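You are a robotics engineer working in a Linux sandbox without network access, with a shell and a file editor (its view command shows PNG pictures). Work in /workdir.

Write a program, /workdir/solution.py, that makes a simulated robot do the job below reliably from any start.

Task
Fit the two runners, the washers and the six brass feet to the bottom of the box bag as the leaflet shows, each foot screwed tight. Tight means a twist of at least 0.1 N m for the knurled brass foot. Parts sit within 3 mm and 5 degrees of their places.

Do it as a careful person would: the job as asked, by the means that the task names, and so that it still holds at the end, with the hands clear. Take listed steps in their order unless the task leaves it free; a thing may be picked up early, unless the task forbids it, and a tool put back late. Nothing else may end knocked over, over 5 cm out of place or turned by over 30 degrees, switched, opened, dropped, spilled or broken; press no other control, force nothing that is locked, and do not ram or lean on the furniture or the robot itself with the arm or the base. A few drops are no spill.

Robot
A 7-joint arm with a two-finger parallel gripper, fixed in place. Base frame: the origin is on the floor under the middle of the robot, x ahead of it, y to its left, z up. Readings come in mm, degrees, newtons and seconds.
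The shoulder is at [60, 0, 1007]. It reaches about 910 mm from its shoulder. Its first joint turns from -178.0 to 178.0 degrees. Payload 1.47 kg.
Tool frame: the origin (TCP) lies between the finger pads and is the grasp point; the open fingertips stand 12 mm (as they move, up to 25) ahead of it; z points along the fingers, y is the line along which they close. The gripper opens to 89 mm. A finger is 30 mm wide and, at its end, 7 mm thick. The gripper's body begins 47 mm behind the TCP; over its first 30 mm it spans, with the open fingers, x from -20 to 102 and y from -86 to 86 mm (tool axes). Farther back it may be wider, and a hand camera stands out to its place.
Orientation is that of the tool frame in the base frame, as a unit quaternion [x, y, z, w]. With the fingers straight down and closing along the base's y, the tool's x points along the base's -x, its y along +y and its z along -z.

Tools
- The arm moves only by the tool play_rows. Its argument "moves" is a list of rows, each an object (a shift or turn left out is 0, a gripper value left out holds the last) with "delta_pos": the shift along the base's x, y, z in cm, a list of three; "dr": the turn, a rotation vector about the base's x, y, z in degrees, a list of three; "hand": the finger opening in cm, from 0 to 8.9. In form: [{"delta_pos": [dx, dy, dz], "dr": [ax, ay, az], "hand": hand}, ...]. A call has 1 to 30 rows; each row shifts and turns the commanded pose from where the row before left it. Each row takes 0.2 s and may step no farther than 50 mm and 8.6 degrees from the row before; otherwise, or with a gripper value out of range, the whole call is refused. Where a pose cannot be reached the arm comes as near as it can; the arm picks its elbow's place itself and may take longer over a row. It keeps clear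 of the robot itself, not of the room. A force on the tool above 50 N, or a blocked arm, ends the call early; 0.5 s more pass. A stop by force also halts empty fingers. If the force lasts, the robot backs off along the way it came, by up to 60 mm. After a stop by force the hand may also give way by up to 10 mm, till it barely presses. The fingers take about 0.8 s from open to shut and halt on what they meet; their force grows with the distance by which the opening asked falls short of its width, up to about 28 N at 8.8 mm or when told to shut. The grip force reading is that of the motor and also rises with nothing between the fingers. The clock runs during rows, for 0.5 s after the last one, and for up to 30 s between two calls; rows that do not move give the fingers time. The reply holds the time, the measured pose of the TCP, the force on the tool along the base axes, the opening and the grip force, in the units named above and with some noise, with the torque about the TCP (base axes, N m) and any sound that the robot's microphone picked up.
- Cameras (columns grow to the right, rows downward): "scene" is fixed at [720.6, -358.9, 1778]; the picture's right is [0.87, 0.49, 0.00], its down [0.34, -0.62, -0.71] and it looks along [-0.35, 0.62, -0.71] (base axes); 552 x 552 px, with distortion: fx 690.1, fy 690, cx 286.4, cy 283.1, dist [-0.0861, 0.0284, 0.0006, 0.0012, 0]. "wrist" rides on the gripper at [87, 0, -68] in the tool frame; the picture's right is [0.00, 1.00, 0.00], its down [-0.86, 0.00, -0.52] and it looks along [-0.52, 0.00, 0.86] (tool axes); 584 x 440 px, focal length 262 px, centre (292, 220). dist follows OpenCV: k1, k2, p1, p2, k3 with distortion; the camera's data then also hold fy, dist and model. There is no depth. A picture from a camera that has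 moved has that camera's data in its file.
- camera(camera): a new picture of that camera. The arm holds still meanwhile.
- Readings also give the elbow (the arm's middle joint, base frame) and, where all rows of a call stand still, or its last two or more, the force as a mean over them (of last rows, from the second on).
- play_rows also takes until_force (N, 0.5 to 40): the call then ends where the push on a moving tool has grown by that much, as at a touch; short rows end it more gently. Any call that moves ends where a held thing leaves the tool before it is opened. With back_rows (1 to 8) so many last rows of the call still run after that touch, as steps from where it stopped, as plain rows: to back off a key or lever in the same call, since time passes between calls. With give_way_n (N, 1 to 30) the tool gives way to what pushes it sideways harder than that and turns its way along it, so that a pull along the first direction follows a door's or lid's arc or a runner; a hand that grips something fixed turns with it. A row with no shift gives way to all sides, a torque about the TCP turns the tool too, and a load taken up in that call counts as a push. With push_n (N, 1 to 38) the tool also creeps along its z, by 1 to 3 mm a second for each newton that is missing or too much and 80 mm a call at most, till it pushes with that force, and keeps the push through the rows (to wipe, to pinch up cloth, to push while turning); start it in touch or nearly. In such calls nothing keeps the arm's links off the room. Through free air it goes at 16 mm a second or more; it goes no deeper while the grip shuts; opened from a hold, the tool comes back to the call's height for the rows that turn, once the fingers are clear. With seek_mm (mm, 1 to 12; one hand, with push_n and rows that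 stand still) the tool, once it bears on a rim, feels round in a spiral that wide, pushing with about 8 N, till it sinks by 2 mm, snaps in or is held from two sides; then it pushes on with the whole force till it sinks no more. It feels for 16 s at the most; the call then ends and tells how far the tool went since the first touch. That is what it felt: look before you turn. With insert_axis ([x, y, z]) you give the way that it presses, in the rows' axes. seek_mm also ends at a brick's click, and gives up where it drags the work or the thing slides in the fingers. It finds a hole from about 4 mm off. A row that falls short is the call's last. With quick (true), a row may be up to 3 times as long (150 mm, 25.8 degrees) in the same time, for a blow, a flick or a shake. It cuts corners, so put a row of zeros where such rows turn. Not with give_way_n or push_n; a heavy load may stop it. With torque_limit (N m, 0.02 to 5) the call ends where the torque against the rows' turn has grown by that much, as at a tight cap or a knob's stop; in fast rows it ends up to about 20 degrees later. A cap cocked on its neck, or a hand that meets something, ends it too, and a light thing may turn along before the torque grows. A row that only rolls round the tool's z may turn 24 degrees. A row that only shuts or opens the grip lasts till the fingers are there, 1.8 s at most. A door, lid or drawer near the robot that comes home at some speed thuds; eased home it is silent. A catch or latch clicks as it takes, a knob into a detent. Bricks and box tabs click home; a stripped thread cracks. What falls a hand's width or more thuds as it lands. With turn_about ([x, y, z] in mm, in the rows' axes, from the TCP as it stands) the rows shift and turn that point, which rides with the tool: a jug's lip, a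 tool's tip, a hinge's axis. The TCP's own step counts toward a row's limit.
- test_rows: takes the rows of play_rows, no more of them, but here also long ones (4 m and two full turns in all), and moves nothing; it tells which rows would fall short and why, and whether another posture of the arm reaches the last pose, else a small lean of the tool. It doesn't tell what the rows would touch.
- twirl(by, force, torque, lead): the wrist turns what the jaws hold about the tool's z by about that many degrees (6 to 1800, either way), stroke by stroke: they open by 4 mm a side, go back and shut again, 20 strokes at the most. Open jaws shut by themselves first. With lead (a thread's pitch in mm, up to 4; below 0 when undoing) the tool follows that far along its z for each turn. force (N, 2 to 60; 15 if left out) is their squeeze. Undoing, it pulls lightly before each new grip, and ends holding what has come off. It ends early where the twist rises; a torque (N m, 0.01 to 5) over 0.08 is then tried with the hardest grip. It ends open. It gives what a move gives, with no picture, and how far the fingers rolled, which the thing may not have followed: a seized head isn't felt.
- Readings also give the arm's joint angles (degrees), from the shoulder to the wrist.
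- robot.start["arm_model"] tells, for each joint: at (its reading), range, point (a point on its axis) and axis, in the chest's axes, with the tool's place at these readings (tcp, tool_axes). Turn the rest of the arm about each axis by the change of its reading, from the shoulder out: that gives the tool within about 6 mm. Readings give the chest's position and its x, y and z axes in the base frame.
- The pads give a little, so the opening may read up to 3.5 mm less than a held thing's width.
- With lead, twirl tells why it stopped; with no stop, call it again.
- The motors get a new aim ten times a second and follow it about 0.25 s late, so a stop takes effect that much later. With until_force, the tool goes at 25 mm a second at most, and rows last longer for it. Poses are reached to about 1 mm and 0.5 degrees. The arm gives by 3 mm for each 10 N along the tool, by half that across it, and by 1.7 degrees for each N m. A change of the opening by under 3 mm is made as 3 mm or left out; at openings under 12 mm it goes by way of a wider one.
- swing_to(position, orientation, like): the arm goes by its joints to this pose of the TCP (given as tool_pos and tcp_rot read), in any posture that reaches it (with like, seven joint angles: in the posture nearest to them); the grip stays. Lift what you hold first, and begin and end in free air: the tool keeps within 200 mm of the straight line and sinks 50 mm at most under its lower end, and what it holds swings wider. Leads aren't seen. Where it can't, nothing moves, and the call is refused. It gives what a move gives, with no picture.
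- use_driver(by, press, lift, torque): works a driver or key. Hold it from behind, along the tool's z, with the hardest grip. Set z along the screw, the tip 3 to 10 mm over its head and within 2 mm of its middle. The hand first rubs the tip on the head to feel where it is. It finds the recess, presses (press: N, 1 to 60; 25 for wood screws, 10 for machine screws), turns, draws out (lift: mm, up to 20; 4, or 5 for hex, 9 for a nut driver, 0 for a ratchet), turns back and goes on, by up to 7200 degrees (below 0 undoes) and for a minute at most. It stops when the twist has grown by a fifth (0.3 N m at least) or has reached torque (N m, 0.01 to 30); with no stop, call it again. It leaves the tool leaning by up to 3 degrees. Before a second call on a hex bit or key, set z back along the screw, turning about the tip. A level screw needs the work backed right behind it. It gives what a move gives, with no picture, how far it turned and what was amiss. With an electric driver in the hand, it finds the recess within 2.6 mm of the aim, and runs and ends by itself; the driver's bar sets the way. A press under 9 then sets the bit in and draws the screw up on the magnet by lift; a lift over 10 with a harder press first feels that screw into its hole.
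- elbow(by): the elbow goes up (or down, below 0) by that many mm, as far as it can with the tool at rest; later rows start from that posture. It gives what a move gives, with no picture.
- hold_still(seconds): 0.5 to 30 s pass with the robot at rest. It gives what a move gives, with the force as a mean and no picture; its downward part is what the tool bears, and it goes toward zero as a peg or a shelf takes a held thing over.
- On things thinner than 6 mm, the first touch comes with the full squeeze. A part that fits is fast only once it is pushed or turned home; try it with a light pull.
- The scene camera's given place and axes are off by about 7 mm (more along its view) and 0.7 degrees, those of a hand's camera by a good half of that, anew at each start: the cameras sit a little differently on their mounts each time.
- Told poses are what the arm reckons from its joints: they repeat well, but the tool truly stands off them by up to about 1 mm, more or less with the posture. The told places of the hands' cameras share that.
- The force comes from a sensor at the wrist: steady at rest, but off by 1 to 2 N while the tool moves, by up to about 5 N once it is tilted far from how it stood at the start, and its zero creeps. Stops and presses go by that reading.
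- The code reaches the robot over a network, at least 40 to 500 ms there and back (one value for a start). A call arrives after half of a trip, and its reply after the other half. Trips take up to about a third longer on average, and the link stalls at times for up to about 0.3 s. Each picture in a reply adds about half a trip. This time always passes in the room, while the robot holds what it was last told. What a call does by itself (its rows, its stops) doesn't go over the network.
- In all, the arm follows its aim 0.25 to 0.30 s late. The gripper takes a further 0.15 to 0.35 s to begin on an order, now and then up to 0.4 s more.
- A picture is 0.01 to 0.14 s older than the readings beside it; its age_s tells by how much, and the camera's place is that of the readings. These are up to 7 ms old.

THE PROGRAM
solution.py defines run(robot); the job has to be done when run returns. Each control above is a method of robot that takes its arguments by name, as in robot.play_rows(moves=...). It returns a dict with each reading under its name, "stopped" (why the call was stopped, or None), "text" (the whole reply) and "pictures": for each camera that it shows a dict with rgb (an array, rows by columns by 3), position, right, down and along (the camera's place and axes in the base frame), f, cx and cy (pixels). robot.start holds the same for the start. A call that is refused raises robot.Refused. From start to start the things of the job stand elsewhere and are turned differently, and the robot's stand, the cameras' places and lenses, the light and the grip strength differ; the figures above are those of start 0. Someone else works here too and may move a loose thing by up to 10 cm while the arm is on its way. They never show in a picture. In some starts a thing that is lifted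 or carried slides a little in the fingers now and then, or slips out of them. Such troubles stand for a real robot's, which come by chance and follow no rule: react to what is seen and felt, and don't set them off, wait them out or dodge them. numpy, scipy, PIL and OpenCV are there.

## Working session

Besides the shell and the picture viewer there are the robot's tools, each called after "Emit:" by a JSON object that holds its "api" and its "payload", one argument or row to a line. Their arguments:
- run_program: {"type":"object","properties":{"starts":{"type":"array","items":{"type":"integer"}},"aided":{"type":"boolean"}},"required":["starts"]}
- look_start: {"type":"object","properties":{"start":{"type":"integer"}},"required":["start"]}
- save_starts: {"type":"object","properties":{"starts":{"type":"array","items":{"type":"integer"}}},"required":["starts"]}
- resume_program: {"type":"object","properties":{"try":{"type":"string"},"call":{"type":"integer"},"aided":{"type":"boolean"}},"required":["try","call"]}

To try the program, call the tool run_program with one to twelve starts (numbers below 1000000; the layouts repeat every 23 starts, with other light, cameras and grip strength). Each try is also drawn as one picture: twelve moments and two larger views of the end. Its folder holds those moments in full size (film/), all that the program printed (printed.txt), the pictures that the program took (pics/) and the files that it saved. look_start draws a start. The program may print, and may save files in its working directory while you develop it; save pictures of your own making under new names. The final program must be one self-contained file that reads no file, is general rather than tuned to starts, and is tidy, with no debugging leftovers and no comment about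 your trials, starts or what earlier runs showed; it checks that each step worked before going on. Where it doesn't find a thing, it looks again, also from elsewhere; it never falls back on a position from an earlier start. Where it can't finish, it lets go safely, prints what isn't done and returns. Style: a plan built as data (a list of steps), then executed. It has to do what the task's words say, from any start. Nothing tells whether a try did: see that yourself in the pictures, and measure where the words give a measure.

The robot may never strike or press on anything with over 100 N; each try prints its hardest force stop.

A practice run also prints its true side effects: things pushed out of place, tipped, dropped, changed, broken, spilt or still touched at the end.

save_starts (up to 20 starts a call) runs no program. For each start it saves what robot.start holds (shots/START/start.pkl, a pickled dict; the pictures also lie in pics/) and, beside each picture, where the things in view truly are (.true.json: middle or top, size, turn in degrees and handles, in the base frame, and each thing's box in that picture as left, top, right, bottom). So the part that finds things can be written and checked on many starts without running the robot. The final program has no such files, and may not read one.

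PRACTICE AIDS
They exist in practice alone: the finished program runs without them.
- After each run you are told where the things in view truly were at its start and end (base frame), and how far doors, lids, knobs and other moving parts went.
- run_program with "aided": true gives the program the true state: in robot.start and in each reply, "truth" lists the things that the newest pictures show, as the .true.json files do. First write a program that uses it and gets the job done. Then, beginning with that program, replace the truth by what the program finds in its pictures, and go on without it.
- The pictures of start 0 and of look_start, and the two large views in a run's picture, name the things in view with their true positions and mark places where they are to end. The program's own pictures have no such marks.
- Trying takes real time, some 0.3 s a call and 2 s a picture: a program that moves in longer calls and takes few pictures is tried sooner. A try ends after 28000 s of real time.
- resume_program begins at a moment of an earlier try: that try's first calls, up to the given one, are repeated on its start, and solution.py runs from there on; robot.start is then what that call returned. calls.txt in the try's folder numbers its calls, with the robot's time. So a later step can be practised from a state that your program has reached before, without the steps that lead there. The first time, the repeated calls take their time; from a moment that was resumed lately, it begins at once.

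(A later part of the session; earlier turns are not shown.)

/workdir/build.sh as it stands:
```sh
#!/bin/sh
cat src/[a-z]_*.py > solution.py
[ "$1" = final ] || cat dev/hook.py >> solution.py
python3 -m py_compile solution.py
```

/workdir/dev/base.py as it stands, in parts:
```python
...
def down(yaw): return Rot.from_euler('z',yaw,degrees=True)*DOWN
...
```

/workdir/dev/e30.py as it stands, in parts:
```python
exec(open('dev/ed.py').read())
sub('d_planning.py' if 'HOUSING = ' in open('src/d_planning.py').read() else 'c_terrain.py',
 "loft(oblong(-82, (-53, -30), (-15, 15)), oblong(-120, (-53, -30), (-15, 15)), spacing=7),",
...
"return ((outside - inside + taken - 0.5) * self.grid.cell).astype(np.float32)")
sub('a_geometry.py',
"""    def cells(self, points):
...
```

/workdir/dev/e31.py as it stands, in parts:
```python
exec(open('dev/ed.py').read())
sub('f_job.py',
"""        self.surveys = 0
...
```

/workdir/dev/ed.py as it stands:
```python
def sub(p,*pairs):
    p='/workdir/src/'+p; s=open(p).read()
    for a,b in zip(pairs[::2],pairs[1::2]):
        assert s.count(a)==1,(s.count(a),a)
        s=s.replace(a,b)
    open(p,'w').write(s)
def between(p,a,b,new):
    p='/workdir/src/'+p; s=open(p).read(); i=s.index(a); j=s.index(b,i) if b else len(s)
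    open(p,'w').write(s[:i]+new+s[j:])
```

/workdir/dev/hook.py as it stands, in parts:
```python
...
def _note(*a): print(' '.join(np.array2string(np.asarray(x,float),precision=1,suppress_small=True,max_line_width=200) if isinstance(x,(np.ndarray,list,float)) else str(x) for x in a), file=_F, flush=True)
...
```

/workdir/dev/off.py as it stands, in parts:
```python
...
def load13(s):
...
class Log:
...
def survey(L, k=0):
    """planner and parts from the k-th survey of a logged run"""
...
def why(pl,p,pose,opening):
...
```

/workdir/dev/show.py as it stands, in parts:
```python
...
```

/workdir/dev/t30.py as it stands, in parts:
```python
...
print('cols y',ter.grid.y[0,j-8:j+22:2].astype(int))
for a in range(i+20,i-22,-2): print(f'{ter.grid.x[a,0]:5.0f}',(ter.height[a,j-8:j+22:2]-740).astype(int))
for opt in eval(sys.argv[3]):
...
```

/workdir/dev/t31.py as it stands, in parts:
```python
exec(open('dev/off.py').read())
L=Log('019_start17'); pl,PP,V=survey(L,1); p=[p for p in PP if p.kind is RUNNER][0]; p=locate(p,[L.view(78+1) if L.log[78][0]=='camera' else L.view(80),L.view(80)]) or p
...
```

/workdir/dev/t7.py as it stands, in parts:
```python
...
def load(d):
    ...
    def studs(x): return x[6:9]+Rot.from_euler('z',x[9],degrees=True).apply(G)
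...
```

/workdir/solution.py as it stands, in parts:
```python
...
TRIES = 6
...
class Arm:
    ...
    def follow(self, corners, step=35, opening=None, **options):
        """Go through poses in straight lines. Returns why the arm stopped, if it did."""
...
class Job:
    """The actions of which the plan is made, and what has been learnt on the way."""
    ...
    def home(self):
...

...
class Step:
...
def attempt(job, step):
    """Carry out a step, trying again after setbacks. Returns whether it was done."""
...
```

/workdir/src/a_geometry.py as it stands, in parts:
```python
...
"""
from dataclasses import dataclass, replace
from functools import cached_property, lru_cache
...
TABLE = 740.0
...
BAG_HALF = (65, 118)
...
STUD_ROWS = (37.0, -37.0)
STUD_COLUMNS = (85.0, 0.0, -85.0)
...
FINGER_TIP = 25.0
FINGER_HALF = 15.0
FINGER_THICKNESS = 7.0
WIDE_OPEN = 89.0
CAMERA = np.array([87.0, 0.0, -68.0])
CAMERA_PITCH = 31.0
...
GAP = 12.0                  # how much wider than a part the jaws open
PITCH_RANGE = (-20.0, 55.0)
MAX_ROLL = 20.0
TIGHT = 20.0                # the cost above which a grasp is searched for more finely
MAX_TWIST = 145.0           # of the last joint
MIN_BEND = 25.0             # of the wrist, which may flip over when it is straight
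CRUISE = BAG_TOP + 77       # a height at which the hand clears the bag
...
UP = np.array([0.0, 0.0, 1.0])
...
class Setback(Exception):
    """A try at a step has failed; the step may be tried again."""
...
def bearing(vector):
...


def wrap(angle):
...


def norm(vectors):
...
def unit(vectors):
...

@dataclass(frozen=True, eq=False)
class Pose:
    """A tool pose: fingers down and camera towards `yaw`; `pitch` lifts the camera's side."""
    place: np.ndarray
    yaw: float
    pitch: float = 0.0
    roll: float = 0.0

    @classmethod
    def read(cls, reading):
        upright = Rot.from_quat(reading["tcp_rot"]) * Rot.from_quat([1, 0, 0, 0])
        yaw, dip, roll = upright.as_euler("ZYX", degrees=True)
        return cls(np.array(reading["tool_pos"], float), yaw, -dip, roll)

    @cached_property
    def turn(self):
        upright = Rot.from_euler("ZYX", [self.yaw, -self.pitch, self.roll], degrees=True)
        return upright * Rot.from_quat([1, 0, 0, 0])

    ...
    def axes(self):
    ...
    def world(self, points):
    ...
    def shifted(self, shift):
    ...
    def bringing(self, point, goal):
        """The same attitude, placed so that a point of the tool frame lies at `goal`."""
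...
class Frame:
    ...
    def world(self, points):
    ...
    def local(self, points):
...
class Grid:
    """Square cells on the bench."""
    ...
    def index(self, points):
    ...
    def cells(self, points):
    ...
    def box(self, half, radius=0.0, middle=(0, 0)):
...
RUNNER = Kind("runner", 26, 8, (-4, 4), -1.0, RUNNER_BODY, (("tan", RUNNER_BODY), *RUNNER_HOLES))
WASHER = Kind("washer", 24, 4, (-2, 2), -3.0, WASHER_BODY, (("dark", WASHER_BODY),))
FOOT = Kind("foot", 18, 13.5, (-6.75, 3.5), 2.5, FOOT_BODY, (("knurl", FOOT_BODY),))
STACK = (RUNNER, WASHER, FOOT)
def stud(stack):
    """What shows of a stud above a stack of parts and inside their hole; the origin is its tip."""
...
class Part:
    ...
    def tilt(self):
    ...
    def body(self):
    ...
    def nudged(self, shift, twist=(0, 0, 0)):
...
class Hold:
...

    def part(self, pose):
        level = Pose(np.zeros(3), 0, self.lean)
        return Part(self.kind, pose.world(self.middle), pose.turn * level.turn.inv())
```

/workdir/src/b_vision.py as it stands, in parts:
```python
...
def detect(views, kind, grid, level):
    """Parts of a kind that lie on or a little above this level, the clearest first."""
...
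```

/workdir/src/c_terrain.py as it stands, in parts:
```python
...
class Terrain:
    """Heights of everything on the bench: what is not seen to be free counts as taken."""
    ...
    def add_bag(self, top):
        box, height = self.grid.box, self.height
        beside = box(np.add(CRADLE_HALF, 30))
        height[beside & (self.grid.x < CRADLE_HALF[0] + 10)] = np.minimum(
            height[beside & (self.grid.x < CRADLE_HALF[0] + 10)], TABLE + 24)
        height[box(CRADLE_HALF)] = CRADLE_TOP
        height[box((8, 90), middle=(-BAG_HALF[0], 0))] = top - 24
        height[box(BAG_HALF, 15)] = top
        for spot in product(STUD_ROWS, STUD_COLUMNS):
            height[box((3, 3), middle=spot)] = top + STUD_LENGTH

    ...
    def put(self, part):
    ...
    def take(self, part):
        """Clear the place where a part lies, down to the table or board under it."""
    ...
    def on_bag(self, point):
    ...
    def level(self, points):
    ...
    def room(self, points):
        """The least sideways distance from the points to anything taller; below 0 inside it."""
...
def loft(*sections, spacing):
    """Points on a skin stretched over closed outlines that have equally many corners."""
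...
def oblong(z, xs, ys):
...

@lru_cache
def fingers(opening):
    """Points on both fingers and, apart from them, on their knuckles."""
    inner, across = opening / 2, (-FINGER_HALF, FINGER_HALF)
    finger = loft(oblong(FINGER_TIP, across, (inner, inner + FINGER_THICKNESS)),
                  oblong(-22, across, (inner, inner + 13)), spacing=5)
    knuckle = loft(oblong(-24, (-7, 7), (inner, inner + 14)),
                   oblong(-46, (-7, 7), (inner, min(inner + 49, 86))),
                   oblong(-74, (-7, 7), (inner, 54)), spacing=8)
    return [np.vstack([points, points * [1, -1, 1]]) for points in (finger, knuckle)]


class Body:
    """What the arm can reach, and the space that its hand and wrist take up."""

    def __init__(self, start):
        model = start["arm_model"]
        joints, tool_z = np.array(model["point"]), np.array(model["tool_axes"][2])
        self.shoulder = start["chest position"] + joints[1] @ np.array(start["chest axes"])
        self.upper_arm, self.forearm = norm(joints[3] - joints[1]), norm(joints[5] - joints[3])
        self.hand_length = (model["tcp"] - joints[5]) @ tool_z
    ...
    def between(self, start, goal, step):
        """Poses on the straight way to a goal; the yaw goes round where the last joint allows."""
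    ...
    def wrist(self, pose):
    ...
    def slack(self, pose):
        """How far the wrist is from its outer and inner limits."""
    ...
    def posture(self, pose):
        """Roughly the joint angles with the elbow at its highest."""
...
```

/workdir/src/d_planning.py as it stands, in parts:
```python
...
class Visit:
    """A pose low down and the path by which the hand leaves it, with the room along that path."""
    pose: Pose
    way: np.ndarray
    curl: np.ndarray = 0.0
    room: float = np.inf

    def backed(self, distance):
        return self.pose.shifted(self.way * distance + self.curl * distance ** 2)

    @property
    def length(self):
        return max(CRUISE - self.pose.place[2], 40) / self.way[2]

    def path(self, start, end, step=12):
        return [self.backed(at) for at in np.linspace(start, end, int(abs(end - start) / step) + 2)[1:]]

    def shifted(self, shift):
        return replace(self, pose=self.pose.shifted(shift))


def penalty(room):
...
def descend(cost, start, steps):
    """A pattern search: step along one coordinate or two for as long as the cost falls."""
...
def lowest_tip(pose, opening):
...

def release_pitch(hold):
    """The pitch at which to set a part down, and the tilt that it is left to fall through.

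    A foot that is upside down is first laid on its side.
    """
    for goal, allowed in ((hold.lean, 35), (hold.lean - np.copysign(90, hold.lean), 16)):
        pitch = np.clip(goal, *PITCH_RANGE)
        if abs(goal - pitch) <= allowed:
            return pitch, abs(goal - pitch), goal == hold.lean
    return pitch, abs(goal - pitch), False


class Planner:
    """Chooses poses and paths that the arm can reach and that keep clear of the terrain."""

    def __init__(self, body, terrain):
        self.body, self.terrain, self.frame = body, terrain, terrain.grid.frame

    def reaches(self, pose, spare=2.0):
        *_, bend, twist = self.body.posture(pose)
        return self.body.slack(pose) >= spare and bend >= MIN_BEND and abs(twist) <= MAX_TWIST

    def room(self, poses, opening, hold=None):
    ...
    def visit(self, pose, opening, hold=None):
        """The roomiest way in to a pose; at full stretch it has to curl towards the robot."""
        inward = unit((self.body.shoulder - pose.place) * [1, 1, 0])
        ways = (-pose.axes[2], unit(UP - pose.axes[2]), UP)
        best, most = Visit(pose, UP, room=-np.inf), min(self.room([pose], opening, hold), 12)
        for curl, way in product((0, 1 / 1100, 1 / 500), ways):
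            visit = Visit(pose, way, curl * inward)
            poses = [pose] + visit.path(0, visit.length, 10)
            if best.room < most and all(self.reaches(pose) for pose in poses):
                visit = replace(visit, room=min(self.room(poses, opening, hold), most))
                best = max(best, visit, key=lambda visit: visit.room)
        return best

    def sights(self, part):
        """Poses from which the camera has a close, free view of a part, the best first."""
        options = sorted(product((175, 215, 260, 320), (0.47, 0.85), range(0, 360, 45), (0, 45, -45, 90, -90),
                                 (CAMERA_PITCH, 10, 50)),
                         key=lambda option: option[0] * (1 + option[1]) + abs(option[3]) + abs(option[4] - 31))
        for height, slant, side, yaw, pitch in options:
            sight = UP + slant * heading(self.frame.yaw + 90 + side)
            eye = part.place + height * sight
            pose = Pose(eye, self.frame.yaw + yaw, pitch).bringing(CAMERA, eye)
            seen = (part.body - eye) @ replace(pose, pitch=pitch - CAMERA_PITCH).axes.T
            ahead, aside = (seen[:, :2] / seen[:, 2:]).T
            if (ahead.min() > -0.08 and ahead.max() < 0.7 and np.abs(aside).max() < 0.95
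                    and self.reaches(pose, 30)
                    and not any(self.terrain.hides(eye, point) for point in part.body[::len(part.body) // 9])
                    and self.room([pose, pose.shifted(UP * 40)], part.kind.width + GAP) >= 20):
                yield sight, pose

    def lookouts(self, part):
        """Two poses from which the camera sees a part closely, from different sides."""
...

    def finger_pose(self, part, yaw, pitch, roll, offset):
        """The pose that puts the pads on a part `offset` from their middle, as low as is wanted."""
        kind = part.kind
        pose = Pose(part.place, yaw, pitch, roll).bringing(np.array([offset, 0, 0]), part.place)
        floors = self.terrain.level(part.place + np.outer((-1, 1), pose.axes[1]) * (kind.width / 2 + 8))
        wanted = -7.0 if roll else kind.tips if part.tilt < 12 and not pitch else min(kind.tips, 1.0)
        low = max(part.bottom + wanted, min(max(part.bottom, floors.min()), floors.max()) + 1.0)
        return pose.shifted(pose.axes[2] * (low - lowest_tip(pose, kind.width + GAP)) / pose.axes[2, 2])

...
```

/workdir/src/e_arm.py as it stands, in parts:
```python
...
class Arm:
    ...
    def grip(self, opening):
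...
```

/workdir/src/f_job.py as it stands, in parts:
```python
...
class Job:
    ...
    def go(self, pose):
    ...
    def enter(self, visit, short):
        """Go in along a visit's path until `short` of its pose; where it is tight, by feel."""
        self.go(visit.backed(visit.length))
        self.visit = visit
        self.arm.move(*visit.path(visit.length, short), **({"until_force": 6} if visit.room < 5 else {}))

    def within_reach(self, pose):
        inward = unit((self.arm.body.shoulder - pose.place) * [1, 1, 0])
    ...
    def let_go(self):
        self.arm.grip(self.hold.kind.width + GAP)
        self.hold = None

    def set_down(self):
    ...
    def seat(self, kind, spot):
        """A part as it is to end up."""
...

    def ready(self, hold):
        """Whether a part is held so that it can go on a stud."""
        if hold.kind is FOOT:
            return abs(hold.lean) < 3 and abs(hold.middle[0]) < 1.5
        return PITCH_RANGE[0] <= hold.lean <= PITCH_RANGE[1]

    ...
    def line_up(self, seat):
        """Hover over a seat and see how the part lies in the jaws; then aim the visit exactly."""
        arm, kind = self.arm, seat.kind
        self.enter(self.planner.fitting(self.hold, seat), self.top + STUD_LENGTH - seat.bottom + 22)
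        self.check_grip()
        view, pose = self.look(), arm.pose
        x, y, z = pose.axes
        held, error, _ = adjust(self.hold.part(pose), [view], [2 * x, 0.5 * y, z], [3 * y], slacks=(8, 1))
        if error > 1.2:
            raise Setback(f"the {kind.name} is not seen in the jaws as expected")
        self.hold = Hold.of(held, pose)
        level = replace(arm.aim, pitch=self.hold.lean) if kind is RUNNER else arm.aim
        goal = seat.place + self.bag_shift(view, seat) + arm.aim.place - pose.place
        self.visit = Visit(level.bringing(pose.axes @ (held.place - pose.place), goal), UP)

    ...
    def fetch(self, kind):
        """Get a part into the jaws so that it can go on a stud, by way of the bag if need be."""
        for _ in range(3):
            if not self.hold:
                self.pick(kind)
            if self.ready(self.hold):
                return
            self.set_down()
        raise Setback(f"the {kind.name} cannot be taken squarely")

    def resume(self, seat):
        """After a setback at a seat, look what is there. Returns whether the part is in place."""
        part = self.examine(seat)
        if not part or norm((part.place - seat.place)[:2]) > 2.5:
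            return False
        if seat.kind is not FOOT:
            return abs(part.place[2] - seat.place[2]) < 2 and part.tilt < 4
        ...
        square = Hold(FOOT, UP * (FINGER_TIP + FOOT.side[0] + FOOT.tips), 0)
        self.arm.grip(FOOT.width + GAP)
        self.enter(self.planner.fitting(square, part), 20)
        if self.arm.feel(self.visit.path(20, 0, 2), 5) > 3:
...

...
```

```bash
cd /workdir && cat > dev/e32.py <<'EOF'
exec(open('dev/ed.py').read())
sub('a_geometry.py',
"PITCH_RANGE = (-20.0, 55.0)\nMAX_ROLL = 20.0\n","PITCH_RANGE = (-30.0, 56.0)\nMAX_ROLL = 20.0\nMIN_GAP = 3.0               # between a finger and the part that it is to take\n",
"MIN_BEND = 25.0             # of the wrist, which may flip over when it is straight",
"EASY_BEND = 25.0            # of the wrist, which may flip over when it is straight\nMIN_BEND = 5.0")
between('a_geometry.py','@dataclass(frozen=True, eq=False)\nclass Hold:','    def part(self, pose):','''@dataclass(frozen=True, eq=False)
class Hold:
    """A part between the jaws: its middle in the tool frame, and the pitch that sets it upright."""
    kind: Kind
    middle: np.ndarray
    lean: float
    askew: bool = False     # taken with the jaws at a slant, so that it may not lie flat on the pads

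    @classmethod
    def of(cls, part, pose):
        """The hold after the jaws have shut, pushing the part along its support to their middle."""
        across = pose.axes[1] * [1, 1, 0]
        offset = part.place - pose.place
        offset = offset - across * (pose.axes[1] @ offset) / (across @ across)
        x, _, z = pose.axes @ part.axis
        return cls(part.kind, pose.axes @ offset, np.degrees(np.arctan2(x, -z)), abs(pose.roll) > 2)

''')
sub('c_terrain.py',"height[box((8, 90), middle=(-BAG_HALF[0], 0))] = top - 24","height[box((6, 90), middle=(-BAG_HALF[0], 0))] = top - 24")
sub('d_planning.py',
'''    pose: Pose
    way: np.ndarray
''','''    pose: Pose
    opening: float
    way: np.ndarray = field(default_factory=UP.copy)
''',
'''        best, most = Visit(pose, UP, room=-np.inf), min''','''        best, most = Visit(pose, opening, room=-np.inf), min''',
"visit = Visit(pose, way, curl * inward)","visit = Visit(pose, opening, way, curl * inward)",
'''    def reaches(self, pose, spare=2.0):
        *_, bend, twist = self.body.posture(pose)
        return self.body.slack(pose) >= spare and bend >= MIN_BEND and abs(twist) <= MAX_TWIST
''','''    def reaches(self, pose, spare=2.0, least_bend=MIN_BEND):
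        *_, bend, twist = self.body.posture(pose)
        return self.body.slack(pose) >= spare and bend >= least_bend and abs(twist) <= MAX_TWIST

    def strain(self, pose):
        """What speaks against a pose for the arm's sake: stretched, cramped, straight or twisted."""
        *_, bend, twist = self.body.posture(pose)
        cramped = 320 - norm(self.body.wrist(pose) - self.body.shoulder)
        return (0.3 * max(12 - self.body.slack(pose), 0) + 0.1 * max(cramped, 0)
                + 0.3 * max(EASY_BEND - bend, 0) + 0.01 * abs(twist))
''',
"and self.reaches(pose, 30)","and self.reaches(pose, 30, EASY_BEND)")
sub('a_geometry.py',"from dataclasses import dataclass, replace","from dataclasses import dataclass, field, replace")
between('d_planning.py','def release_pitch(hold):','class Planner:','''def releases(hold):
    """The ways to set a held part down, as (cost, pitch), the best first.

    It may be left to fall through a small tilt. A foot that cannot be turned upright in one go is
    laid on its side or, failing that, left upside down.
    """
    options = []
    for (turned, allowed, cost), sign in product(((0, 35, 0), (90, 16, 15), (180, 10, 35)), (1, -1)):
        goal = hold.lean + sign * turned
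        for pitch in {*np.clip(goal + np.array([0, -8, 8, -16, 16, -24, 24, -32, 32]), *PITCH_RANGE)}:
            release = Pose(np.zeros(3), 0, pitch)
            drop = hold.part(release).bottom - lowest_tip(release, hold.kind.width)
            if abs(goal - pitch) <= (allowed if hold.kind is FOOT else 8) and drop <= 7:
                options.append((cost + 0.4 * abs(goal - pitch) + max(drop - 1, 0), pitch))
    return sorted(set(options))


''')
between('d_planning.py','    def finger_pose(self',None,'''    def finger_pose(self, part, yaw, pitch, roll, offset, *gaps):
        """The pose that puts the pads beside a part, `offset` from their middle, as low as is wanted."""
        kind = part.kind
        pose = Pose(part.place, yaw, pitch, roll).bringing(np.array([offset, -np.diff(gaps)[0] / 2, 0]), part.place)
        tips = np.multiply((-1, 1), np.add(gaps, kind.width / 2 + 2))
        floors = self.terrain.level(part.place + np.outer(tips, pose.axes[1]))
        wanted = -7.0 if roll else kind.tips if part.tilt < 12 and not pitch else min(kind.tips, 1.0)
        low = max(part.bottom + wanted, min(max(part.bottom, floors.min()), floors.max()) + 1.0)
        return pose.shifted(pose.axes[2] * (low - lowest_tip(pose, kind.width + sum(gaps))) / pose.axes[2, 2])

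    def grip_cost(self, part, pose):
        """How poor a grip is: little of the part on the pads, or awkward to set down."""
        hold = Hold.of(part, pose)
        across = np.cross(part.axis, pose.axes[1])
        line = np.linspace(*part.kind.side, 12)[:, None] * part.axis
        strip = np.stack([line - 2 * across, line + 2 * across]) @ pose.axes.T
        strips = np.vstack([strip + hold.middle, strip + pose.axes @ (part.place - pose.place)])
        share = ((np.abs(strips[..., 0]) < FINGER_HALF - 1) & (strips[..., 2] < FINGER_TIP)).all(0).mean()
        ways = releases(hold)
        return 8 * (1 - share) + ways[0][0] if share >= 0.4 and ways else np.inf

    def grasp_options(self, part):
        """Grasps as (yaw, pitch, roll, offset, gap, gap), and the steps by which they may be varied.

        With unequal gaps the nearer finger draws the part away from what stands beside it.
        """
        yaws, steps = self.frame.yaw + np.arange(0, 360, 15), np.array([5.0, 2.0, 2.0, 2.0, 2.0, 2.0])
        pitches, offsets = (0, 2, 5, 8, 12, 16, 22, 30, 38, 44, 50, -5, -10, -15, -20, -28), (0, -6, -12, 6, 12)
        slants = [(roll, GAP / 2, GAP / 2) for roll in (0, 7, -7, 13, -13, 18, -18)] + [(0, MIN_GAP, MIN_GAP)]
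        if part.kind is not WASHER:
            slants += [(0, *gaps[::order]) for gaps in ((4, 30), (4, 58)) for order in (1, -1)]
        if part.kind is RUNNER:
            yaws, pitches, offsets = bearing(part.turn.apply([1, 0, 0])) + np.array([0, 180]), (0, 8, -8), (0,)
            steps[[0, 3]] = 0
        elif 12 < part.tilt < 168:
            yaws, steps[0] = bearing(part.axis) + np.array([0, 180]), 0
        return [np.array([yaw, pitch, roll, offset, *gaps])
                for yaw, pitch, (roll, *gaps), offset in product(yaws, pitches, slants, offsets)], steps

    def grasp(self, part, shunned):
        """The best visit that takes the part, avoiding attitudes that have failed on it."""
        width = part.kind.width

        def plainness(option):
            yaw, pitch, roll, offset, *gaps = option
            regrip = roll or part.kind is FOOT and (pitch or offset)
            tried = sum(abs(wrap(yaw - pose.yaw)) < 25 and abs(pitch - pose.pitch) < 6 for pose in shunned)
            return (0.15 * abs(pitch) + 0.5 * abs(roll) + 0.2 * abs(offset) + 6 * bool(regrip) + 30 * tried
                    + sum(max(0.7 * (GAP / 2 - gap), 0.09 * (gap - GAP / 2)) for gap in gaps))

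        def visit(option):
            pose, opening = self.finger_pose(part, *option), width + option[4:].sum()
            shut = self.room([pose], width, Hold.of(part, pose)) if np.ptp(option[4:]) > GAP else np.inf
            way_in = self.visit(pose, opening)
            return replace(way_in, room=min(way_in.room, shut + 2))

        def cost(option, bound):
            """What speaks against an option; infinite as soon as it is known to exceed the bound."""
            pose, opening = self.finger_pose(part, *option), width + option[4:].sum()
            if (not self.reaches(pose) or abs(pose.roll) > MAX_ROLL or min(option[4:]) < MIN_GAP
                    or opening > WIDE_OPEN):
                return np.inf
            total, tightness = plainness(option) + self.strain(pose), penalty(self.room([pose], opening))
            if total + tightness < bound:
                total += self.grip_cost(part, pose)
            return total + penalty(visit(option).room) if total + tightness < bound else np.inf

        options, steps = self.grasp_options(part)
        ranked = [(np.inf, None)]
        for option in sorted(options, key=plainness):
            bound = ranked[0][0] + (10 if ranked[0][0] > TIGHT else 0)
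            if plainness(option) >= bound:
                break
            ranked = sorted(ranked + [(cost(option, bound), option)], key=lambda entry: entry[0])[:3]
        if ranked[0][0] > TIGHT:
            ranked = [descend(cost, option, steps) for worth, option in ranked if worth < np.inf]
        for _, option in sorted(ranked, key=lambda entry: entry[0]):
            if visit(option).room > -1.5:
                return visit(option)
        raise Setback(f"the {part.kind.name} cannot be reached where it lies")

    def fitting(self, hold, seat):
        """A visit that brings the held part straight down to its seat."""
        turns = (90, -90) if hold.kind is RUNNER else range(-180, 180, 15)
        poses = [Pose(seat.place, self.frame.yaw + turn, 0 if hold.kind is FOOT else hold.lean)
                 .bringing(hold.middle, seat.place) for turn in turns]
        visits = [Visit(pose, hold.kind.width + GAP) for pose in poses
                  if self.reaches(pose) and self.reaches(pose.shifted(UP * 50))]
        if not visits:
            raise Setback(f"the {hold.kind.name}'s stud cannot be reached")
        return min(visits, key=lambda visit: penalty(self.room([visit.backed(20)], visit.opening))
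                   + 3 * self.strain(visit.pose))

    def resting_place(self, hold, top, taken):
        """A visit that sets the held part down on the bag, in the lane between the studs."""
        kind, best = hold.kind, (np.inf, None)
        yaws = (90, -90) if kind is RUNNER else range(0, 360, 30)
        spots = [self.frame.world([x, y, top]) for x in (0, -5) for y in (-42.5, 42.5, 0, -100, 100)
                 if abs(y) < 50 or kind is not RUNNER]
        for (cost, pitch), spot, yaw, gap in product(releases(hold), spots, yaws, (GAP, 2 * MIN_GAP)):
            pose = Pose(spot, self.frame.yaw + yaw, pitch).bringing(hold.middle, spot)
            pose = pose.shifted(UP * (top - min(hold.part(pose).bottom, lowest_tip(pose, kind.width) - 0.5)))
            cost += (self.strain(pose) + 0.3 * (GAP - gap) + 0.3 * max(norm(self.frame.local(spot)[:2]) - 43, 0)
                     + 100 * any(norm((place - spot)[:2]) < 40 for place in taken))
            if self.reaches(pose) and cost + penalty(self.room([pose], kind.width + gap, hold)) < best[0]:
                visit = self.visit(pose, kind.width + gap, hold)
                best = min(best, (cost + penalty(visit.room), visit), key=lambda entry: entry[0])
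        if not best[1] or best[1].room < -1.5:
            raise Setback(f"there is nowhere to set the {kind.name} down")
        return best[1]


''')
sub('d_planning.py',"@lru_cache\ndef fingers","@lru_cache(512)\ndef fingers") if 'def fingers' in open('src/d_planning.py').read() else sub('c_terrain.py',"@lru_cache\ndef fingers","@lru_cache(512)\ndef fingers")
sub('f_job.py',
'''        self.go(visit.backed(visit.length))
        self.visit = visit
''','''        self.go(visit.backed(visit.length))
        if not self.hold and abs(self.arm.width - visit.opening) > 1:
            self.arm.grip(visit.opening)
        self.visit = visit
''',
'''        self.arm.grip(self.hold.kind.width + GAP)
        self.hold = None
''','''        self.arm.grip(self.visit.opening)
        self.hold = None
''',
'''        if hold.kind is FOOT:
            return abs(hold.lean) < 3 and abs(hold.middle[0]) < 1.5
''','''        if hold.askew:
            return False
        if hold.kind is FOOT:
            return abs(hold.lean) < 3 and abs(hold.middle[0]) < 1.8
''',
'''        self.hold = Hold.of(held, pose)
        level''','''        self.hold = Hold.of(held, pose)
        if not self.ready(self.hold):
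            raise Setback(f"the {kind.name} has slid in the jaws")
        level''',
"self.visit = Visit(level.bringing(pose.axes @ (held.place - pose.place), goal), UP)",
"self.visit = replace(self.visit, pose=level.bringing(pose.axes @ (held.place - pose.place), goal))",
'''        self.arm.grip(FOOT.width + GAP)
        self.enter(self.planner.fitting(square, part), 20)''','''        self.enter(self.planner.fitting(square, part), 20)''',
"        for _ in range(3):\n            if not self.hold:","        for _ in range(5):\n            if not self.hold:")
EOF
python3 dev/e32.py && grep -h "line_up foot" runs/019*/trace.txt | cut -c5-110 | awk '{printf "%s | ", $0} NR%2==0{print ""}' | sed 's/line_up foot//g; s/  */ /g' 
```

```text
211 shift [-0.4 0.2 -0.6] tilt 0.3 err 0.78 true-est [ 0.3 -0.7 1. ] tilt 0 | 233 shift [-0.7 0.3 -0.5] tilt 0.5 err 0.74 true-est [ 0.5 -0.7 1.6] tilt 0 | 
255 shift [-0.4 0.2 -0.5] tilt 0.8 err 0.95 true-est [0.5 0.1 1.3] tilt 0 | 293 shift [-0.4 0.4 -0.5] tilt 0.8 err 0.44 true-est [ 0.9 -0.5 1.1] tilt 0 | 
331 shift [ 0. 0. -1.3] tilt 0.9 err 0.45 true-est [0.8 0.2 1.8] tilt 0 | 398 shift [-0.2 0.6 -0.6] tilt 0.7 err 0.39 true-est [ 0.4 -0.8 0.2] tilt 1 | 
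220 shift [-0.4 -0.1 0.1] tilt 0.5 err 0.74 true-est [1. 0.5 0.4] tilt 0 | 242 shift [-0.5 0. -0.9] tilt 0.1 err 0.78 true-est [ 0.9 -0. 0.9] tilt 0 | 
264 shift [-0.5 0.2 -0.7] tilt 4.9 err 0.76 true-est [ 0.5 -0. 0.3] tilt 0 | 286 shift [-0.6 -0.1 -0.6] tilt 1.1 err 0.52 true-est [ 0.6 -0.2 1.2] tilt 0 | 
324 shift [-0.5 0. -0.7] tilt 0.6 err 0.44 true-est [1.1 0.2 0.6] tilt 1 | 208 shift [-0.3 -0.2 -0.3] tilt 1.5 err 0.78 true-est [0.1 0.9 0. ] tilt 0 | 
230 shift [-0.4 -0.2 -0.5] tilt 0.5 err 0.69 true-est [0.8 0.7 0.5] tilt 0 | 278 shift [-0.6 -0.1 -0.6] tilt 0.9 err 0.57 true-est [ 1.2 -0.1 0.6] tilt 0 | 
316 shift [-0.6 -0.1 -0.5] tilt 0.8 err 0.43 true-est [1.1 0.6 1. ] tilt 0 | 354 shift [-0.2 0. -0.4] tilt 0.1 err 0.48 true-est [0.2 0.4 1.3] tilt 0 | 
```

```bash
cd /workdir && python3 - <<'EOF'
exec(open('dev/ed.py').read())
sub('f_job.py','''    def ready(self, hold):
        """Whether a part is held so that it can go on a stud."""''','''    def ready(self, hold, leeway=1.0):
        """Whether a part is held so that it can go on a stud."""''',
"return abs(hold.lean) < 3 and abs(hold.middle[0]) < 1.8","return abs(hold.lean) < 3 * leeway and abs(hold.middle[0]) < 1.1 * leeway",
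"        if not self.ready(self.hold):\n            raise Setback(f\"the {kind.name} has slid","        if not self.ready(self.hold, leeway=2.0):\n            raise Setback(f\"the {kind.name} has slid")
EOF
cat > dev/t16.py <<'EOF'
exec(open('dev/off.py').read())
def desc(pl,p,v):
    h=Hold.of(p,v.pose); side=v.pose.axes[1]@(p.place-v.pose.place)
    return f'yaw{wrap(v.pose.yaw-pl.frame.yaw):.0f} p{v.pose.pitch:.0f} r{v.pose.roll:.0f} o{v.opening:.0f} s{side:.0f} x{h.middle[0]:.0f} z{h.middle[2]:.0f} room{v.room:.0f} sl{pl.body.slack(v.pose):.0f}'
class J(Job):
    def __init__(s,pl,top): s.frame,s.top=pl.frame,top
for s in sys.argv[1:]:
    if '_' in s:
        L=Log(s); pl,PP0,V=survey(L,0); fr,top=L.frame,L.top
        T=list({(o['name'],tuple(o['centre'])):o for n,k,r in L.log[:28] for o in r.get('truth') or []}.values())
    else:
        V,mount,fr,top,T=load13(int(s)); g=Grid(fr,(-300,280),(-440,380),1.5); PP0=[p for kind in STACK for p in detect(V[:7],kind,g,TABLE)]
    PP=[]
    for p in PP0:
        o=min(T,key=lambda o:norm(o['centre']-p.place))
        if norm(o['centre']-p.place)>8: continue
        p=replace(p,place=np.array(o['centre'])-(0.25*UP if p.kind is FOOT else 0))
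        if o['tilt']>20: p=replace(p,turn=Rot.from_euler('yz',[o['tilt'] if o['tilt']<170 and abs(o['tilt']-90)>10 else 90*round(o['tilt']/90),o['yaw']],degrees=True))
        PP.append(p)
    ter=Terrain(V[:7],fr,top,PP); body=Body(pickle.load(open(f'shots/{s.split("start")[-1]}/start.pkl','rb'))); pl=Planner(body,ter); job=J(pl,top)
    PP.sort(key=lambda p:(STACK.index(p.kind),fr.local(p.place)[0])); first=True
    for p in PP:
        kind=p.kind; t0=time.time(); ter.take(p); out=[]; p0=p
        if kind is WASHER: ter.put(job.seat(RUNNER,(-37,0)))
        if kind is FOOT:
            for spot in product(STUD_ROWS,STUD_COLUMNS): ter.put(job.seat(WASHER,spot)); ter.put(job.seat(FOOT,spot))
        try:
            for k in range(4):
                pl.lookouts(p); v=pl.grasp(p,[]); h=Hold.of(p,v.pose); out.append(desc(pl,p,v)); 
                if k==0: v0=v
                if job.ready(h): break
                w=pl.resting_place(h,top,[]); q=h.part(w.pose); out.append(f'DOWN {fr.local(q.place)[:2].round()} yaw{wrap(w.pose.yaw-fr.yaw):.0f} p{w.pose.pitch:.0f} o{w.opening} tilt{q.tilt:.0f} room{w.room:.0f}')
                lean=q.tilt-90*round(q.tilt/90); q=q.nudged(np.zeros(3),unit(np.cross(q.axis,UP)+1e-9)*lean); p=q.nudged(UP*(top-q.bottom))
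        except Setback as e: out.append('FAIL '+str(e))
        if kind is RUNNER and first: ter.put(job.seat(RUNNER,(37,0))); first=False
        if 'FAIL' in out[-1] or v0.pose.roll or v0.room<5 or v0.opening!=kind.width+GAP or len(out)>3 or time.time()-t0>10:
            if len(out)==3 and 'FAIL' not in out[-1]: out=out[:1]+['+regrip']
            print(s[-2:],kind.name,fr.local(p0.place)[:2].round(),f't{p0.tilt:.0f}',' | '.join(out),f'{time.time()-t0:.0f}s',flush=True)
EOF
(timeout 570 python3 dev/t16.py 019_start2 019_start17 11 13 9 20 19 > dev/o1.txt 2>&1 & timeout 570 python3 dev/t16.py 3 1 10 7 15 12 18 > dev/o2.txt 2>&1; wait; cat dev/o1.txt dev/o2.txt)
```

```text
t2 foot [-103. -309.] t0 yaw-90 p0 r0 o52 s-13 x-0 z21 room9 sl229 0s
t2 foot [106. -23.] t0 yaw42 p7 r9 o33 s-2 x-12 z23 room2 sl2 | +regrip 16s
17 runner [-126.  -23.] t0 yaw86 p0 r-15 o37 s0 x0 z21 room8 sl203 | +regrip 2s
17 foot [-176. -328.] t180 yaw90 p-28 r0 o32 s-1 x0 z26 room6 sl219 | DOWN [-0. 42.] yaw90 p56 o24.0 tilt96 room2 | yaw90 p0 r0 o24 s0 x0 z17 room3 sl78 | DOWN [  0. -43.] yaw0 p-0 o30.0 tilt90 room8 | yaw0 p0 r0 o30 s0 x0 z17 room8 sl94 | DOWN [  0. -43.] yaw0 p0 o30.0 tilt90 room8 | yaw0 p0 r0 o30 s0 x0 z17 room8 sl94 | DOWN [  0. -43.] yaw0 p0 o30.0 tilt90 room8 30s
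17 foot [   2. -305.] t29 yaw99 p0 r13 o30 s-0 x-6 z21 room12 sl30 | +regrip 4s
17 foot [111.   8.] t0 yaw42 p10 r6 o36 s-4 x-12 z22 room-1 sl2 | +regrip 14s
11 runner [-144.   12.] t0 yaw96 p0 r0 o32 s0 x0 z20 room8 sl238 0s
11 foot [-63. 144.] t0 yaw92 p-1 r-10 o36 s4 x-8 z24 room2 sl144 | +regrip 20s
11 foot [  25. -164.] t0 yaw45 p0 r7 o30 s-0 x12 z22 room7 sl91 | +regrip 14s
13 foot [-70. 154.] t0 yaw95 p0 r-11 o32 s1 x-0 z24 room4 sl210 | +regrip 21s
13 foot [ -59. -297.] t90 FAIL the foot cannot be reached where it lies 3s
9 runner [-119.  -23.] t0 yaw90 p-12 r-17 o38 s0 x-0 z26 room9 sl59 | +regrip 2s
9 foot [-142. -227.] t0 yaw-15 p-28 r0 o30 s-0 x6 z23 room12 sl163 | +regrip 12s
9 foot [ 101. -203.] t0 yaw0 p12 r0 o30 s0 x-6 z21 room10 sl223 | DOWN [-5. -0.] yaw0 p12 o30.0 tilt0 room7 | yaw0 p2 r0 o30 s-0 x-6 z20 room7 sl220 | DOWN [ -5. -42.] yaw0 p2 o30.0 tilt0 room7 | yaw0 p2 r0 o30 s-0 x-6 z20 room7 sl206 | DOWN [ -5. -42.] yaw0 p2 o30.0 tilt0 room7 | yaw0 p2 r0 o30 s-0 x-6 z20 room7 sl206 | DOWN [ -5. -42.] yaw0 p2 o30.0 tilt0 room7 21s
20 foot [-95. 156.] t0 yaw105 p0 r0 o52 s13 x-0 z21 room8 sl210 0s
20 foot [ -89. -266.] t180 yaw5 p-26 r0 o38 s4 x0 z26 room8 sl169 | DOWN [ 0. 43.] yaw90 p56 o24.0 tilt98 room2 | yaw90 p0 r0 o24 s0 x0 z17 room3 sl155 | DOWN [  0. -42.] yaw0 p0 o30.0 tilt90 room8 | yaw0 p0 r0 o30 s0 x0 z17 room8 sl180 | DOWN [  0. -42.] yaw0 p0 o30.0 tilt90 room8 | yaw0 p0 r0 o30 s0 x0 z17 room8 sl180 | DOWN [  0. -42.] yaw0 p0 o30.0 tilt90 room8 32s
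20 foot [ 69. 271.] t0 yaw-45 p0 r0 o52 s-13 x0 z21 room12 sl10 0s
19 runner [-145.  -45.] t0 yaw82 p0 r0 o32 s0 x0 z20 room9 sl180 0s
19 foot [ 89. 185.] t0 yaw90 p0 r0 o52 s13 x-0 z21 room12 sl13 0s
19 foot [114.  40.] t0 yaw-45 p0 r-7 o30 s0 x-12 z22 room9 sl13 | +regrip 9s
19 foot [ 126. -307.] t0 yaw-30 p0 r0 o30 s0 x0 z21 room3 sl80 3s
3 runner [-131.   34.] t0 yaw101 p0 r-13 o38 s-0 x-0 z21 room9 sl218 | +regrip 1s
3 foot [ 80. 156.] t0 yaw-75 p0 r6 o30 s0 x11 z22 room8 sl6 | +regrip 14s
3 foot [126. -73.] t0 yaw30 p0 r0 o52 s-13 x-0 z21 room11 sl18 1s
1 foot [106. -89.] t0 yaw32 p-6 r1 o32 s-2 x-11 z22 room6 sl78 | +regrip 22s
10 runner [-134.   -4.] t0 yaw103 p-8 r0 o88 s27 x0 z22 room6 sl220 0s
10 foot [-13. 309.] t0 yaw90 p38 r0 o31 s0 x-10 z22 room8 sl15 | +regrip 12s
10 foot [   9. -311.] t0 yaw-90 p0 r0 o52 s13 x0 z21 room8 sl86 0s
7 runner [-145.   39.] t0 yaw97 p0 r0 o60 s13 x0 z20 room8 sl216 0s
7 foot [ 79. 293.] t0 yaw22 p34 r0 o48 s-8 x-7 z23 room5 sl2 | +regrip 9s
7 foot [  96. -154.] t0 yaw-90 p2 r0 o30 s-0 x-6 z20 room8 sl32 | DOWN [ -5. -42.] yaw0 p2 o30.0 tilt0 room7 | yaw0 p2 r0 o30 s0 x-6 z20 room7 sl97 | DOWN [ -5. -42.] yaw0 p2 o30.0 tilt0 room7 | yaw0 p2 r0 o30 s0 x-6 z20 room7 sl97 | DOWN [ -5. -42.] yaw0 p2 o30.0 tilt0 room7 | yaw0 p2 r0 o30 s0 x-6 z20 room7 sl97 | DOWN [ -5. -42.] yaw0 p2 o30.0 tilt0 room7 13s
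15 runner [-123.  -11.] t0 yaw85 p-1 r-16 o39 s-0 x0 z22 room9 sl224 | +regrip 2s
15 foot [137.  20.] t0 yaw45 p16 r0 o41 s-5 x-10 z20 room7 sl2 | DOWN [ -5. -43.] yaw0 p16 o30.0 tilt0 room7 | yaw0 p2 r0 o30 s0 x-6 z20 room7 sl94 | DOWN [ -5. -43.] yaw0 p2 o30.0 tilt0 room7 | yaw0 p2 r0 o30 s0 x-6 z20 room7 sl94 | DOWN [ -5. -43.] yaw0 p2 o30.0 tilt0 room7 | yaw0 p2 r0 o30 s0 x-6 z20 room7 sl94 | DOWN [ -5. -43.] yaw0 p2 o30.0 tilt0 room7 22s
12 runner [-144.   13.] t0 yaw84 p0 r0 o32 s0 x0 z20 room7 sl245 0s
18 runner [-143.  -32.] t0 yaw92 p0 r0 o88 s27 x-0 z20 room12 sl189 0s
18 foot [127. 135.] t0 yaw60 p12 r0 o30 s0 x-6 z21 room8 sl11 | DOWN [ -5. -42.] yaw0 p12 o30.0 tilt0 room7 | yaw0 p2 r0 o30 s0 x-6 z20 room7 sl142 | DOWN [ -5. -42.] yaw0 p2 o30.0 tilt0 room7 | yaw0 p2 r0 o30 s0 x-6 z20 room7 sl142 | DOWN [ -5. -42.] yaw0 p2 o30.0 tilt0 room7 | yaw0 p2 r0 o30 s0 x-6 z20 room7 sl142 | DOWN [ -5. -42.] yaw0 p2 o30.0 tilt0 room7 15s
```

```bash
cd /workdir && cat > dev/e33.py <<'EOF'
exec(open('dev/ed.py').read())
f='c_terrain.py' if 'def fingers' in open('src/c_terrain.py').read() else 'd_planning.py'
between(f,'@lru_cache(512)','class Body:','''def retreat(opening):
    """How far the fingers draw back on their links as the jaws open."""
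    return FINGER_LINK - np.sqrt(FINGER_LINK ** 2 - (opening / 2 - 9) ** 2)


@lru_cache(512)
def fingers(opening):
    """Points on both fingers and, apart from them, on their knuckles."""
    inner, back, across = opening / 2, retreat(opening), (-FINGER_HALF, FINGER_HALF)
    finger = loft(oblong(FINGER_TIP - back, across, (inner, inner + FINGER_THICKNESS)),
                  oblong(-22 - back, across, (inner, inner + 13)), spacing=5)
    knuckle = loft(oblong(-24 - back, (-7, 7), (inner, inner + 14)),
                   oblong(-46 - back, (-7, 7), (inner, min(inner + 49, 86))),
                   oblong(-74, (-7, 7), (inner, 54)), spacing=8)
    return [np.vstack([points, points * [1, -1, 1]]) for points in (finger, knuckle)]


''')
sub('a_geometry.py',"FINGER_THICKNESS = 7.0\n","FINGER_THICKNESS = 7.0\nFINGER_LINK = 55.0\n")
sub('d_planning.py',
"((0, 35, 0), (90, 16, 15), (180, 10, 35))","((0, 35, 0), (90, 16, 50), (180, 10, 100))",
'''        low = max(part.bottom + wanted, min(max(part.bottom, floors.min()), floors.max()) + 1.0)
        return pose.shifted(pose.axes[2] * (low - lowest_tip(pose, kind.width + sum(gaps))) / pose.axes[2, 2])
''','''        wanted -= retreat(kind.width + np.ptp(gaps)) * (np.ptp(gaps) > GAP)
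        low = max(part.bottom + wanted, min(max(part.bottom, floors.min()), floors.max()) + 1.0)
        lowest = min(lowest_tip(pose, kind.width), lowest_tip(pose, kind.width + sum(gaps)))
        return pose.shifted(pose.axes[2] * (low - lowest) / pose.axes[2, 2])
''',
'''        strips = np.vstack([strip + hold.middle, strip + pose.axes @ (part.place - pose.place)])
''','''        met = pose.axes @ (part.place - pose.place)
        strips = np.vstack([strip + hold.middle, strip + met + UP * retreat(part.kind.width + 2 * abs(met[1]))])
''',
"((4, 30), (4, 58))","((4, 24), (4, 44))",
"            regrip = roll or part.kind is FOOT and (pitch or offset)\n",
"            regrip = roll or part.kind is FOOT and (pitch or offset)\n",
"+ 6 * bool(regrip) + 30 * tried","+ detour * bool(regrip)\n                    + 30 * tried",
"        width = part.kind.width\n\n        def plainness","        width = part.kind.width\n        detour = 40 if self.terrain.on_bag(part.place) and part.tilt < 12 else 6\n\n        def plainness",
'''        spots = [self.frame.world([x, y, top]) for x in (0, -5) for y in (-42.5, 42.5, 0, -100, 100)
                 if abs(y) < 50 or kind is not RUNNER]
''','''        spots = [self.frame.world([-5 * (kind is RUNNER), y, top]) for y in (-42.5, 42.5, 0)]
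''',
'''            cost += (self.strain(pose) + 0.3 * (GAP - gap) + 0.3 * max(norm(self.frame.local(spot)[:2]) - 43, 0)
                     + 100 * any(norm((place - spot)[:2]) < 40 for place in taken))
''','''            cost += self.strain(pose) + 0.3 * (GAP - gap) + 100 * any(norm((at - spot)[:2]) < 40 for at in taken)
''')
EOF
python3 dev/e33.py; cat > dev/t32.py <<'EOF'
exec(open('dev/off.py').read())
L=Log(sys.argv[1]); pl,PP,V=survey(L,0); xy=eval(sys.argv[2]); p=min(PP,key=lambda p:norm(pl.frame.local(p.place)[:2]-xy)); p=replace(p,place=pl.frame.world([*xy,746.75]))
ter=pl.terrain; ter.take(p)
i,j=ter.grid.cells(p.place); np.set_printoptions(linewidth=250)
print('   y ',ter.grid.y[0,j-30:j+31:4].astype(int))
for a in range(i+45,i-22,-4): print(f'{ter.grid.x[a,0]:5.0f}',(ter.height[a,j-30:j+31:4]-740).astype(int))
for o in eval(sys.argv[3]):
    pose=pl.finger_pose(p,pl.frame.yaw+o[0],*o[1:]); op=18+o[4]+o[5]
    print(o,why(pl,p,pose,op),f'grip {pl.grip_cost(p,pose):.1f} visit {pl.visit(pose,op).room:.1f} shut {pl.room([pose],18,Hold.of(p,pose)):.1f}')
EOF
python3 dev/t32.py 019_start2 "(106.5,-22.5)" "[(45,0,0,-12,44,4),(45,0,0,-12,4,44),(52,0,0,-12,44,4),(-45,0,0,-12,4,44),(-52,0,0,-12,4,44),(-45,0,-3,-12,4,44)]"
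```

```text
   y  [-82 -74 -66 -58 -50 -42 -34 -26 -18 -10  -2   6  14  22  30  38]
  196 [80 80 80 80 88 88 88 88 88 88 88 88 88 88 88 96]
  188 [64 72 72 72 72 72 72 72 72 72 72 72 80 80 80 80]
  180 [56 56 56 56 56 56 56 56 56 64 64 64 64 64 64 64]
  172 [40 40 40 40 40 40 48 48 48 48 48 48 48 48 48 48]
  164 [24 24 24 32 32 32 32 32 32 32 32 32 32 32 40 40]
  156 [16 16 16 16 16 16 16 16 16 16 16 24 24 24 24 24]
  148 [0 0 0 0 0 0 0 0 8 8 8 8 8 8 8 8]
  140 [0 0 0 0 0 0 0 0 0 0 0 0 0 0 0 0]
  132 [0 0 0 0 0 0 0 0 0 0 0 0 0 0 0 0]
  124 [0 0 0 0 0 0 0 0 0 0 0 0 0 0 0 0]
  116 [0 0 0 0 0 0 0 0 0 0 0 0 0 0 0 0]
  108 [0 0 0 0 0 0 0 0 0 0 0 0 0 0 0 0]
  100 [0 0 0 0 0 0 0 0 0 0 0 0 0 0 0 0]
   92 [0 0 0 0 0 0 0 0 0 0 0 0 0 0 0 0]
   84 [8 8 8 8 8 8 8 8 8 8 8 8 8 8 8 8]
   76 [62 62 62 62 62 62 62 62 62 62 62 62 62 62 62 62]
   68 [62 62 62 62 62 62 62 62 62 62 62 62 62 62 62 62]
(45, 0, 0, -12, 44, 4) room -28.6 at [ 54.4  36.7 798.8] tool [ -7.  -58.7 -32.8] reach True slack 9 bend 69 grip 4.0 visit -29.1 shut -19.9
(45, 0, 0, -12, 4, 44) room -19.0 at [168.  -45.8 746.5] tool [15.  40.  19.5] reach False slack -13 bend 78 grip 4.0 visit -inf shut -16.6
(52, 0, 0, -12, 44, 4) room -35.8 at [ 29.2  44.2 813.5] tool [ -7.  -82.  -47.5] reach True slack 11 bend 68 grip inf visit -37.9 shut -25.7
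(-45, 0, 0, -12, 4, 44) room -28.6 at [ 54.4 -81.7 798.8] tool [ -7.   58.7 -32.8] reach True slack 18 bend 65 grip inf visit -28.6 shut -19.9
(-52, 0, 0, -12, 4, 44) room -35.4 at [ 47.6 -74.9 798.8] tool [ -7.   58.7 -32.8] reach True slack 21 bend 64 grip inf visit -35.4 shut -25.7
(-45, 0, -3, -12, 4, 44) room -23.5 at [ 59.5 -65.3 796.7] tool [-15.   46.  -27.5] reach True slack 7 bend 73 grip 3.3 visit -23.5 shut -13.7
```

```bash
cd /workdir && cat > dev/t33.py <<'EOF'
exec(open('dev/off.py').read())
from scipy.optimize import differential_evolution as de
L=Log(sys.argv[1]); pl,PP,V=survey(L,0); xy=eval(sys.argv[2]); p=min(PP,key=lambda p:norm(pl.frame.local(p.place)[:2]-xy)); p=replace(p,place=pl.frame.world([*xy,746.75]))
pl.terrain.take(p); body=pl.body
def f(o,show=False):
    pose=pl.finger_pose(p,pl.frame.yaw+o[0],*o[1:]); op=round(18+o[4]+o[5]); sl=body.slack(pose)
    r=min(pl.room([pose],op),pl.room([pose],18,Hold.of(p,pose))+2); g=pl.grip_cost(p,pose)
    if show: print(np.round(o,1),why(pl,p,pose,op),f'grip {g:.1f} visit {pl.visit(pose,op).room:.1f}',flush=True)
    return -min(r,sl-1)+(0 if g<np.inf else 8+0.2*abs(o[2]))
for lo,hi in ((0,90),(-90,0),(90,180),(-180,-90)):
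    r=de(f,[(lo,hi),(-30,50),(-20,20),(-12,12),(3,35),(3,35)],maxiter=60,popsize=12,seed=1,polish=False,tol=0.001); f(r.x,True)
EOF
(timeout 570 python3 dev/t33.py 019_start2 "(106.5,-22.5)" > dev/o1.txt 2>&1 & timeout 570 python3 dev/t33.py 019_start17 "(111,8)" > dev/o2.txt 2>&1; wait; cat dev/o1.txt dev/o2.txt)
```

```text
[ 43.7   8.5   9.5 -11.8   3.   12.4] room 2.8 at [ 67.8 -18.2 848.4] tool [-21.6 -51.3 -74.1] reach True slack 4 bend 70 grip 4.7 visit 2.1
[-39.1   2.3  -0.9 -12.   15.3   3. ] room -1.3 at [ 63.7   3.2 861.6] tool [-56.7  14.9 -97. ] reach False slack -0 bend 77 grip 4.7 visit -inf
[119.6   7.6  -0.2  11.7   3.2   5.1] room -8.5 at [ 74.5 -54.7 799.4] tool [  6.5 -44.5 -31.2] reach False slack -7 bend 80 grip 4.7 visit -inf
[-122.1  -13.6  -12.6   11.5    3.1    3.1] room -3.8 at [ 61.2 -11.5 823.2] tool [  7.9  60.2 -42.3] reach False slack -3 bend 79 grip 4.7 visit -inf
[ 42.5  11.5   6.3 -11.7   3.2  24.7] room 1.4 at [ 66.4 -46.7 860.9] tool [ -57.3  -14.6 -103.4] reach True slack 3 bend 67 grip 4.7 visit 0.8
[-28.2  -1.8  12.2 -11.9  34.2   3.1] room -1.5 at [ 63.5   6.4 857.1] tool [-56.4  15.8 -90.8] reach False slack -0 bend 71 grip 4.7 visit -inf
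[93.1 13.4  1.5  5.1  3.   3.4] room -12.6 at [ 70.4 -13.2 800.5] tool [ -0.9 -43.4 -31.2] reach False slack -11 bend 79 grip 4.7 visit -inf
[-117.6  -14.5   -7.3   12.     4.3    3.1] room -6.6 at [ 58.4 -99.1 836.8] tool [105.   12.5 -94.2] reach False slack -5 bend 76 grip 4.7 visit -inf
```

```bash
cd /workdir && cat > dev/probe_foot.py <<'EOF'

# ---- probe: fetch only chosen feet
def _run(robot):
    job = Job(robot); attempt(job, Step("bearings", Job.get_bearings)); arm = job.arm
    if PROBE_REACH:
        p = Pose(job.frame.world([60, -200, 900]), job.frame.yaw); job.go(p)
        out = unit((p.place - arm.body.shoulder) * [1, 1, 0])
        while arm.body.slack(p) > 8: p = p.shifted(out)
        for k in range(8):
            arm.follow([p]); _note('reach slack', arm.body.slack(p), 'miss', norm(arm.pose.place - p.place), 'tilt', arm.pose.pitch, arm.pose.roll, np.array(arm.reading['joint angles']), arm.reading['t'], arm.reading['stopped']); p = p.shifted(2 * out)
        job.go(job.home())
    choose = Job.choose
    def only(self, kind):
        choose(self, kind); parts = [p for p in self.stock if p.kind is kind]
        return min(parts, key=lambda p: -1 if self.planner.terrain.on_bag(p.place) else min(norm(self.frame.local(p.place)[:2] - t) for t in TARGETS))
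    Job.choose = only
    attempt(job, Step("fetch", Job.fetch, (FOOT,)))
EOF
./build.sh && cat dev/probe_foot.py >> solution.py && cat >> solution.py <<'EOF'
PROBE_REACH = True; TARGETS = [(106.5, -22.5), (111, 8)]; TRIES = 3
EOF
```

```text
(no output)
```

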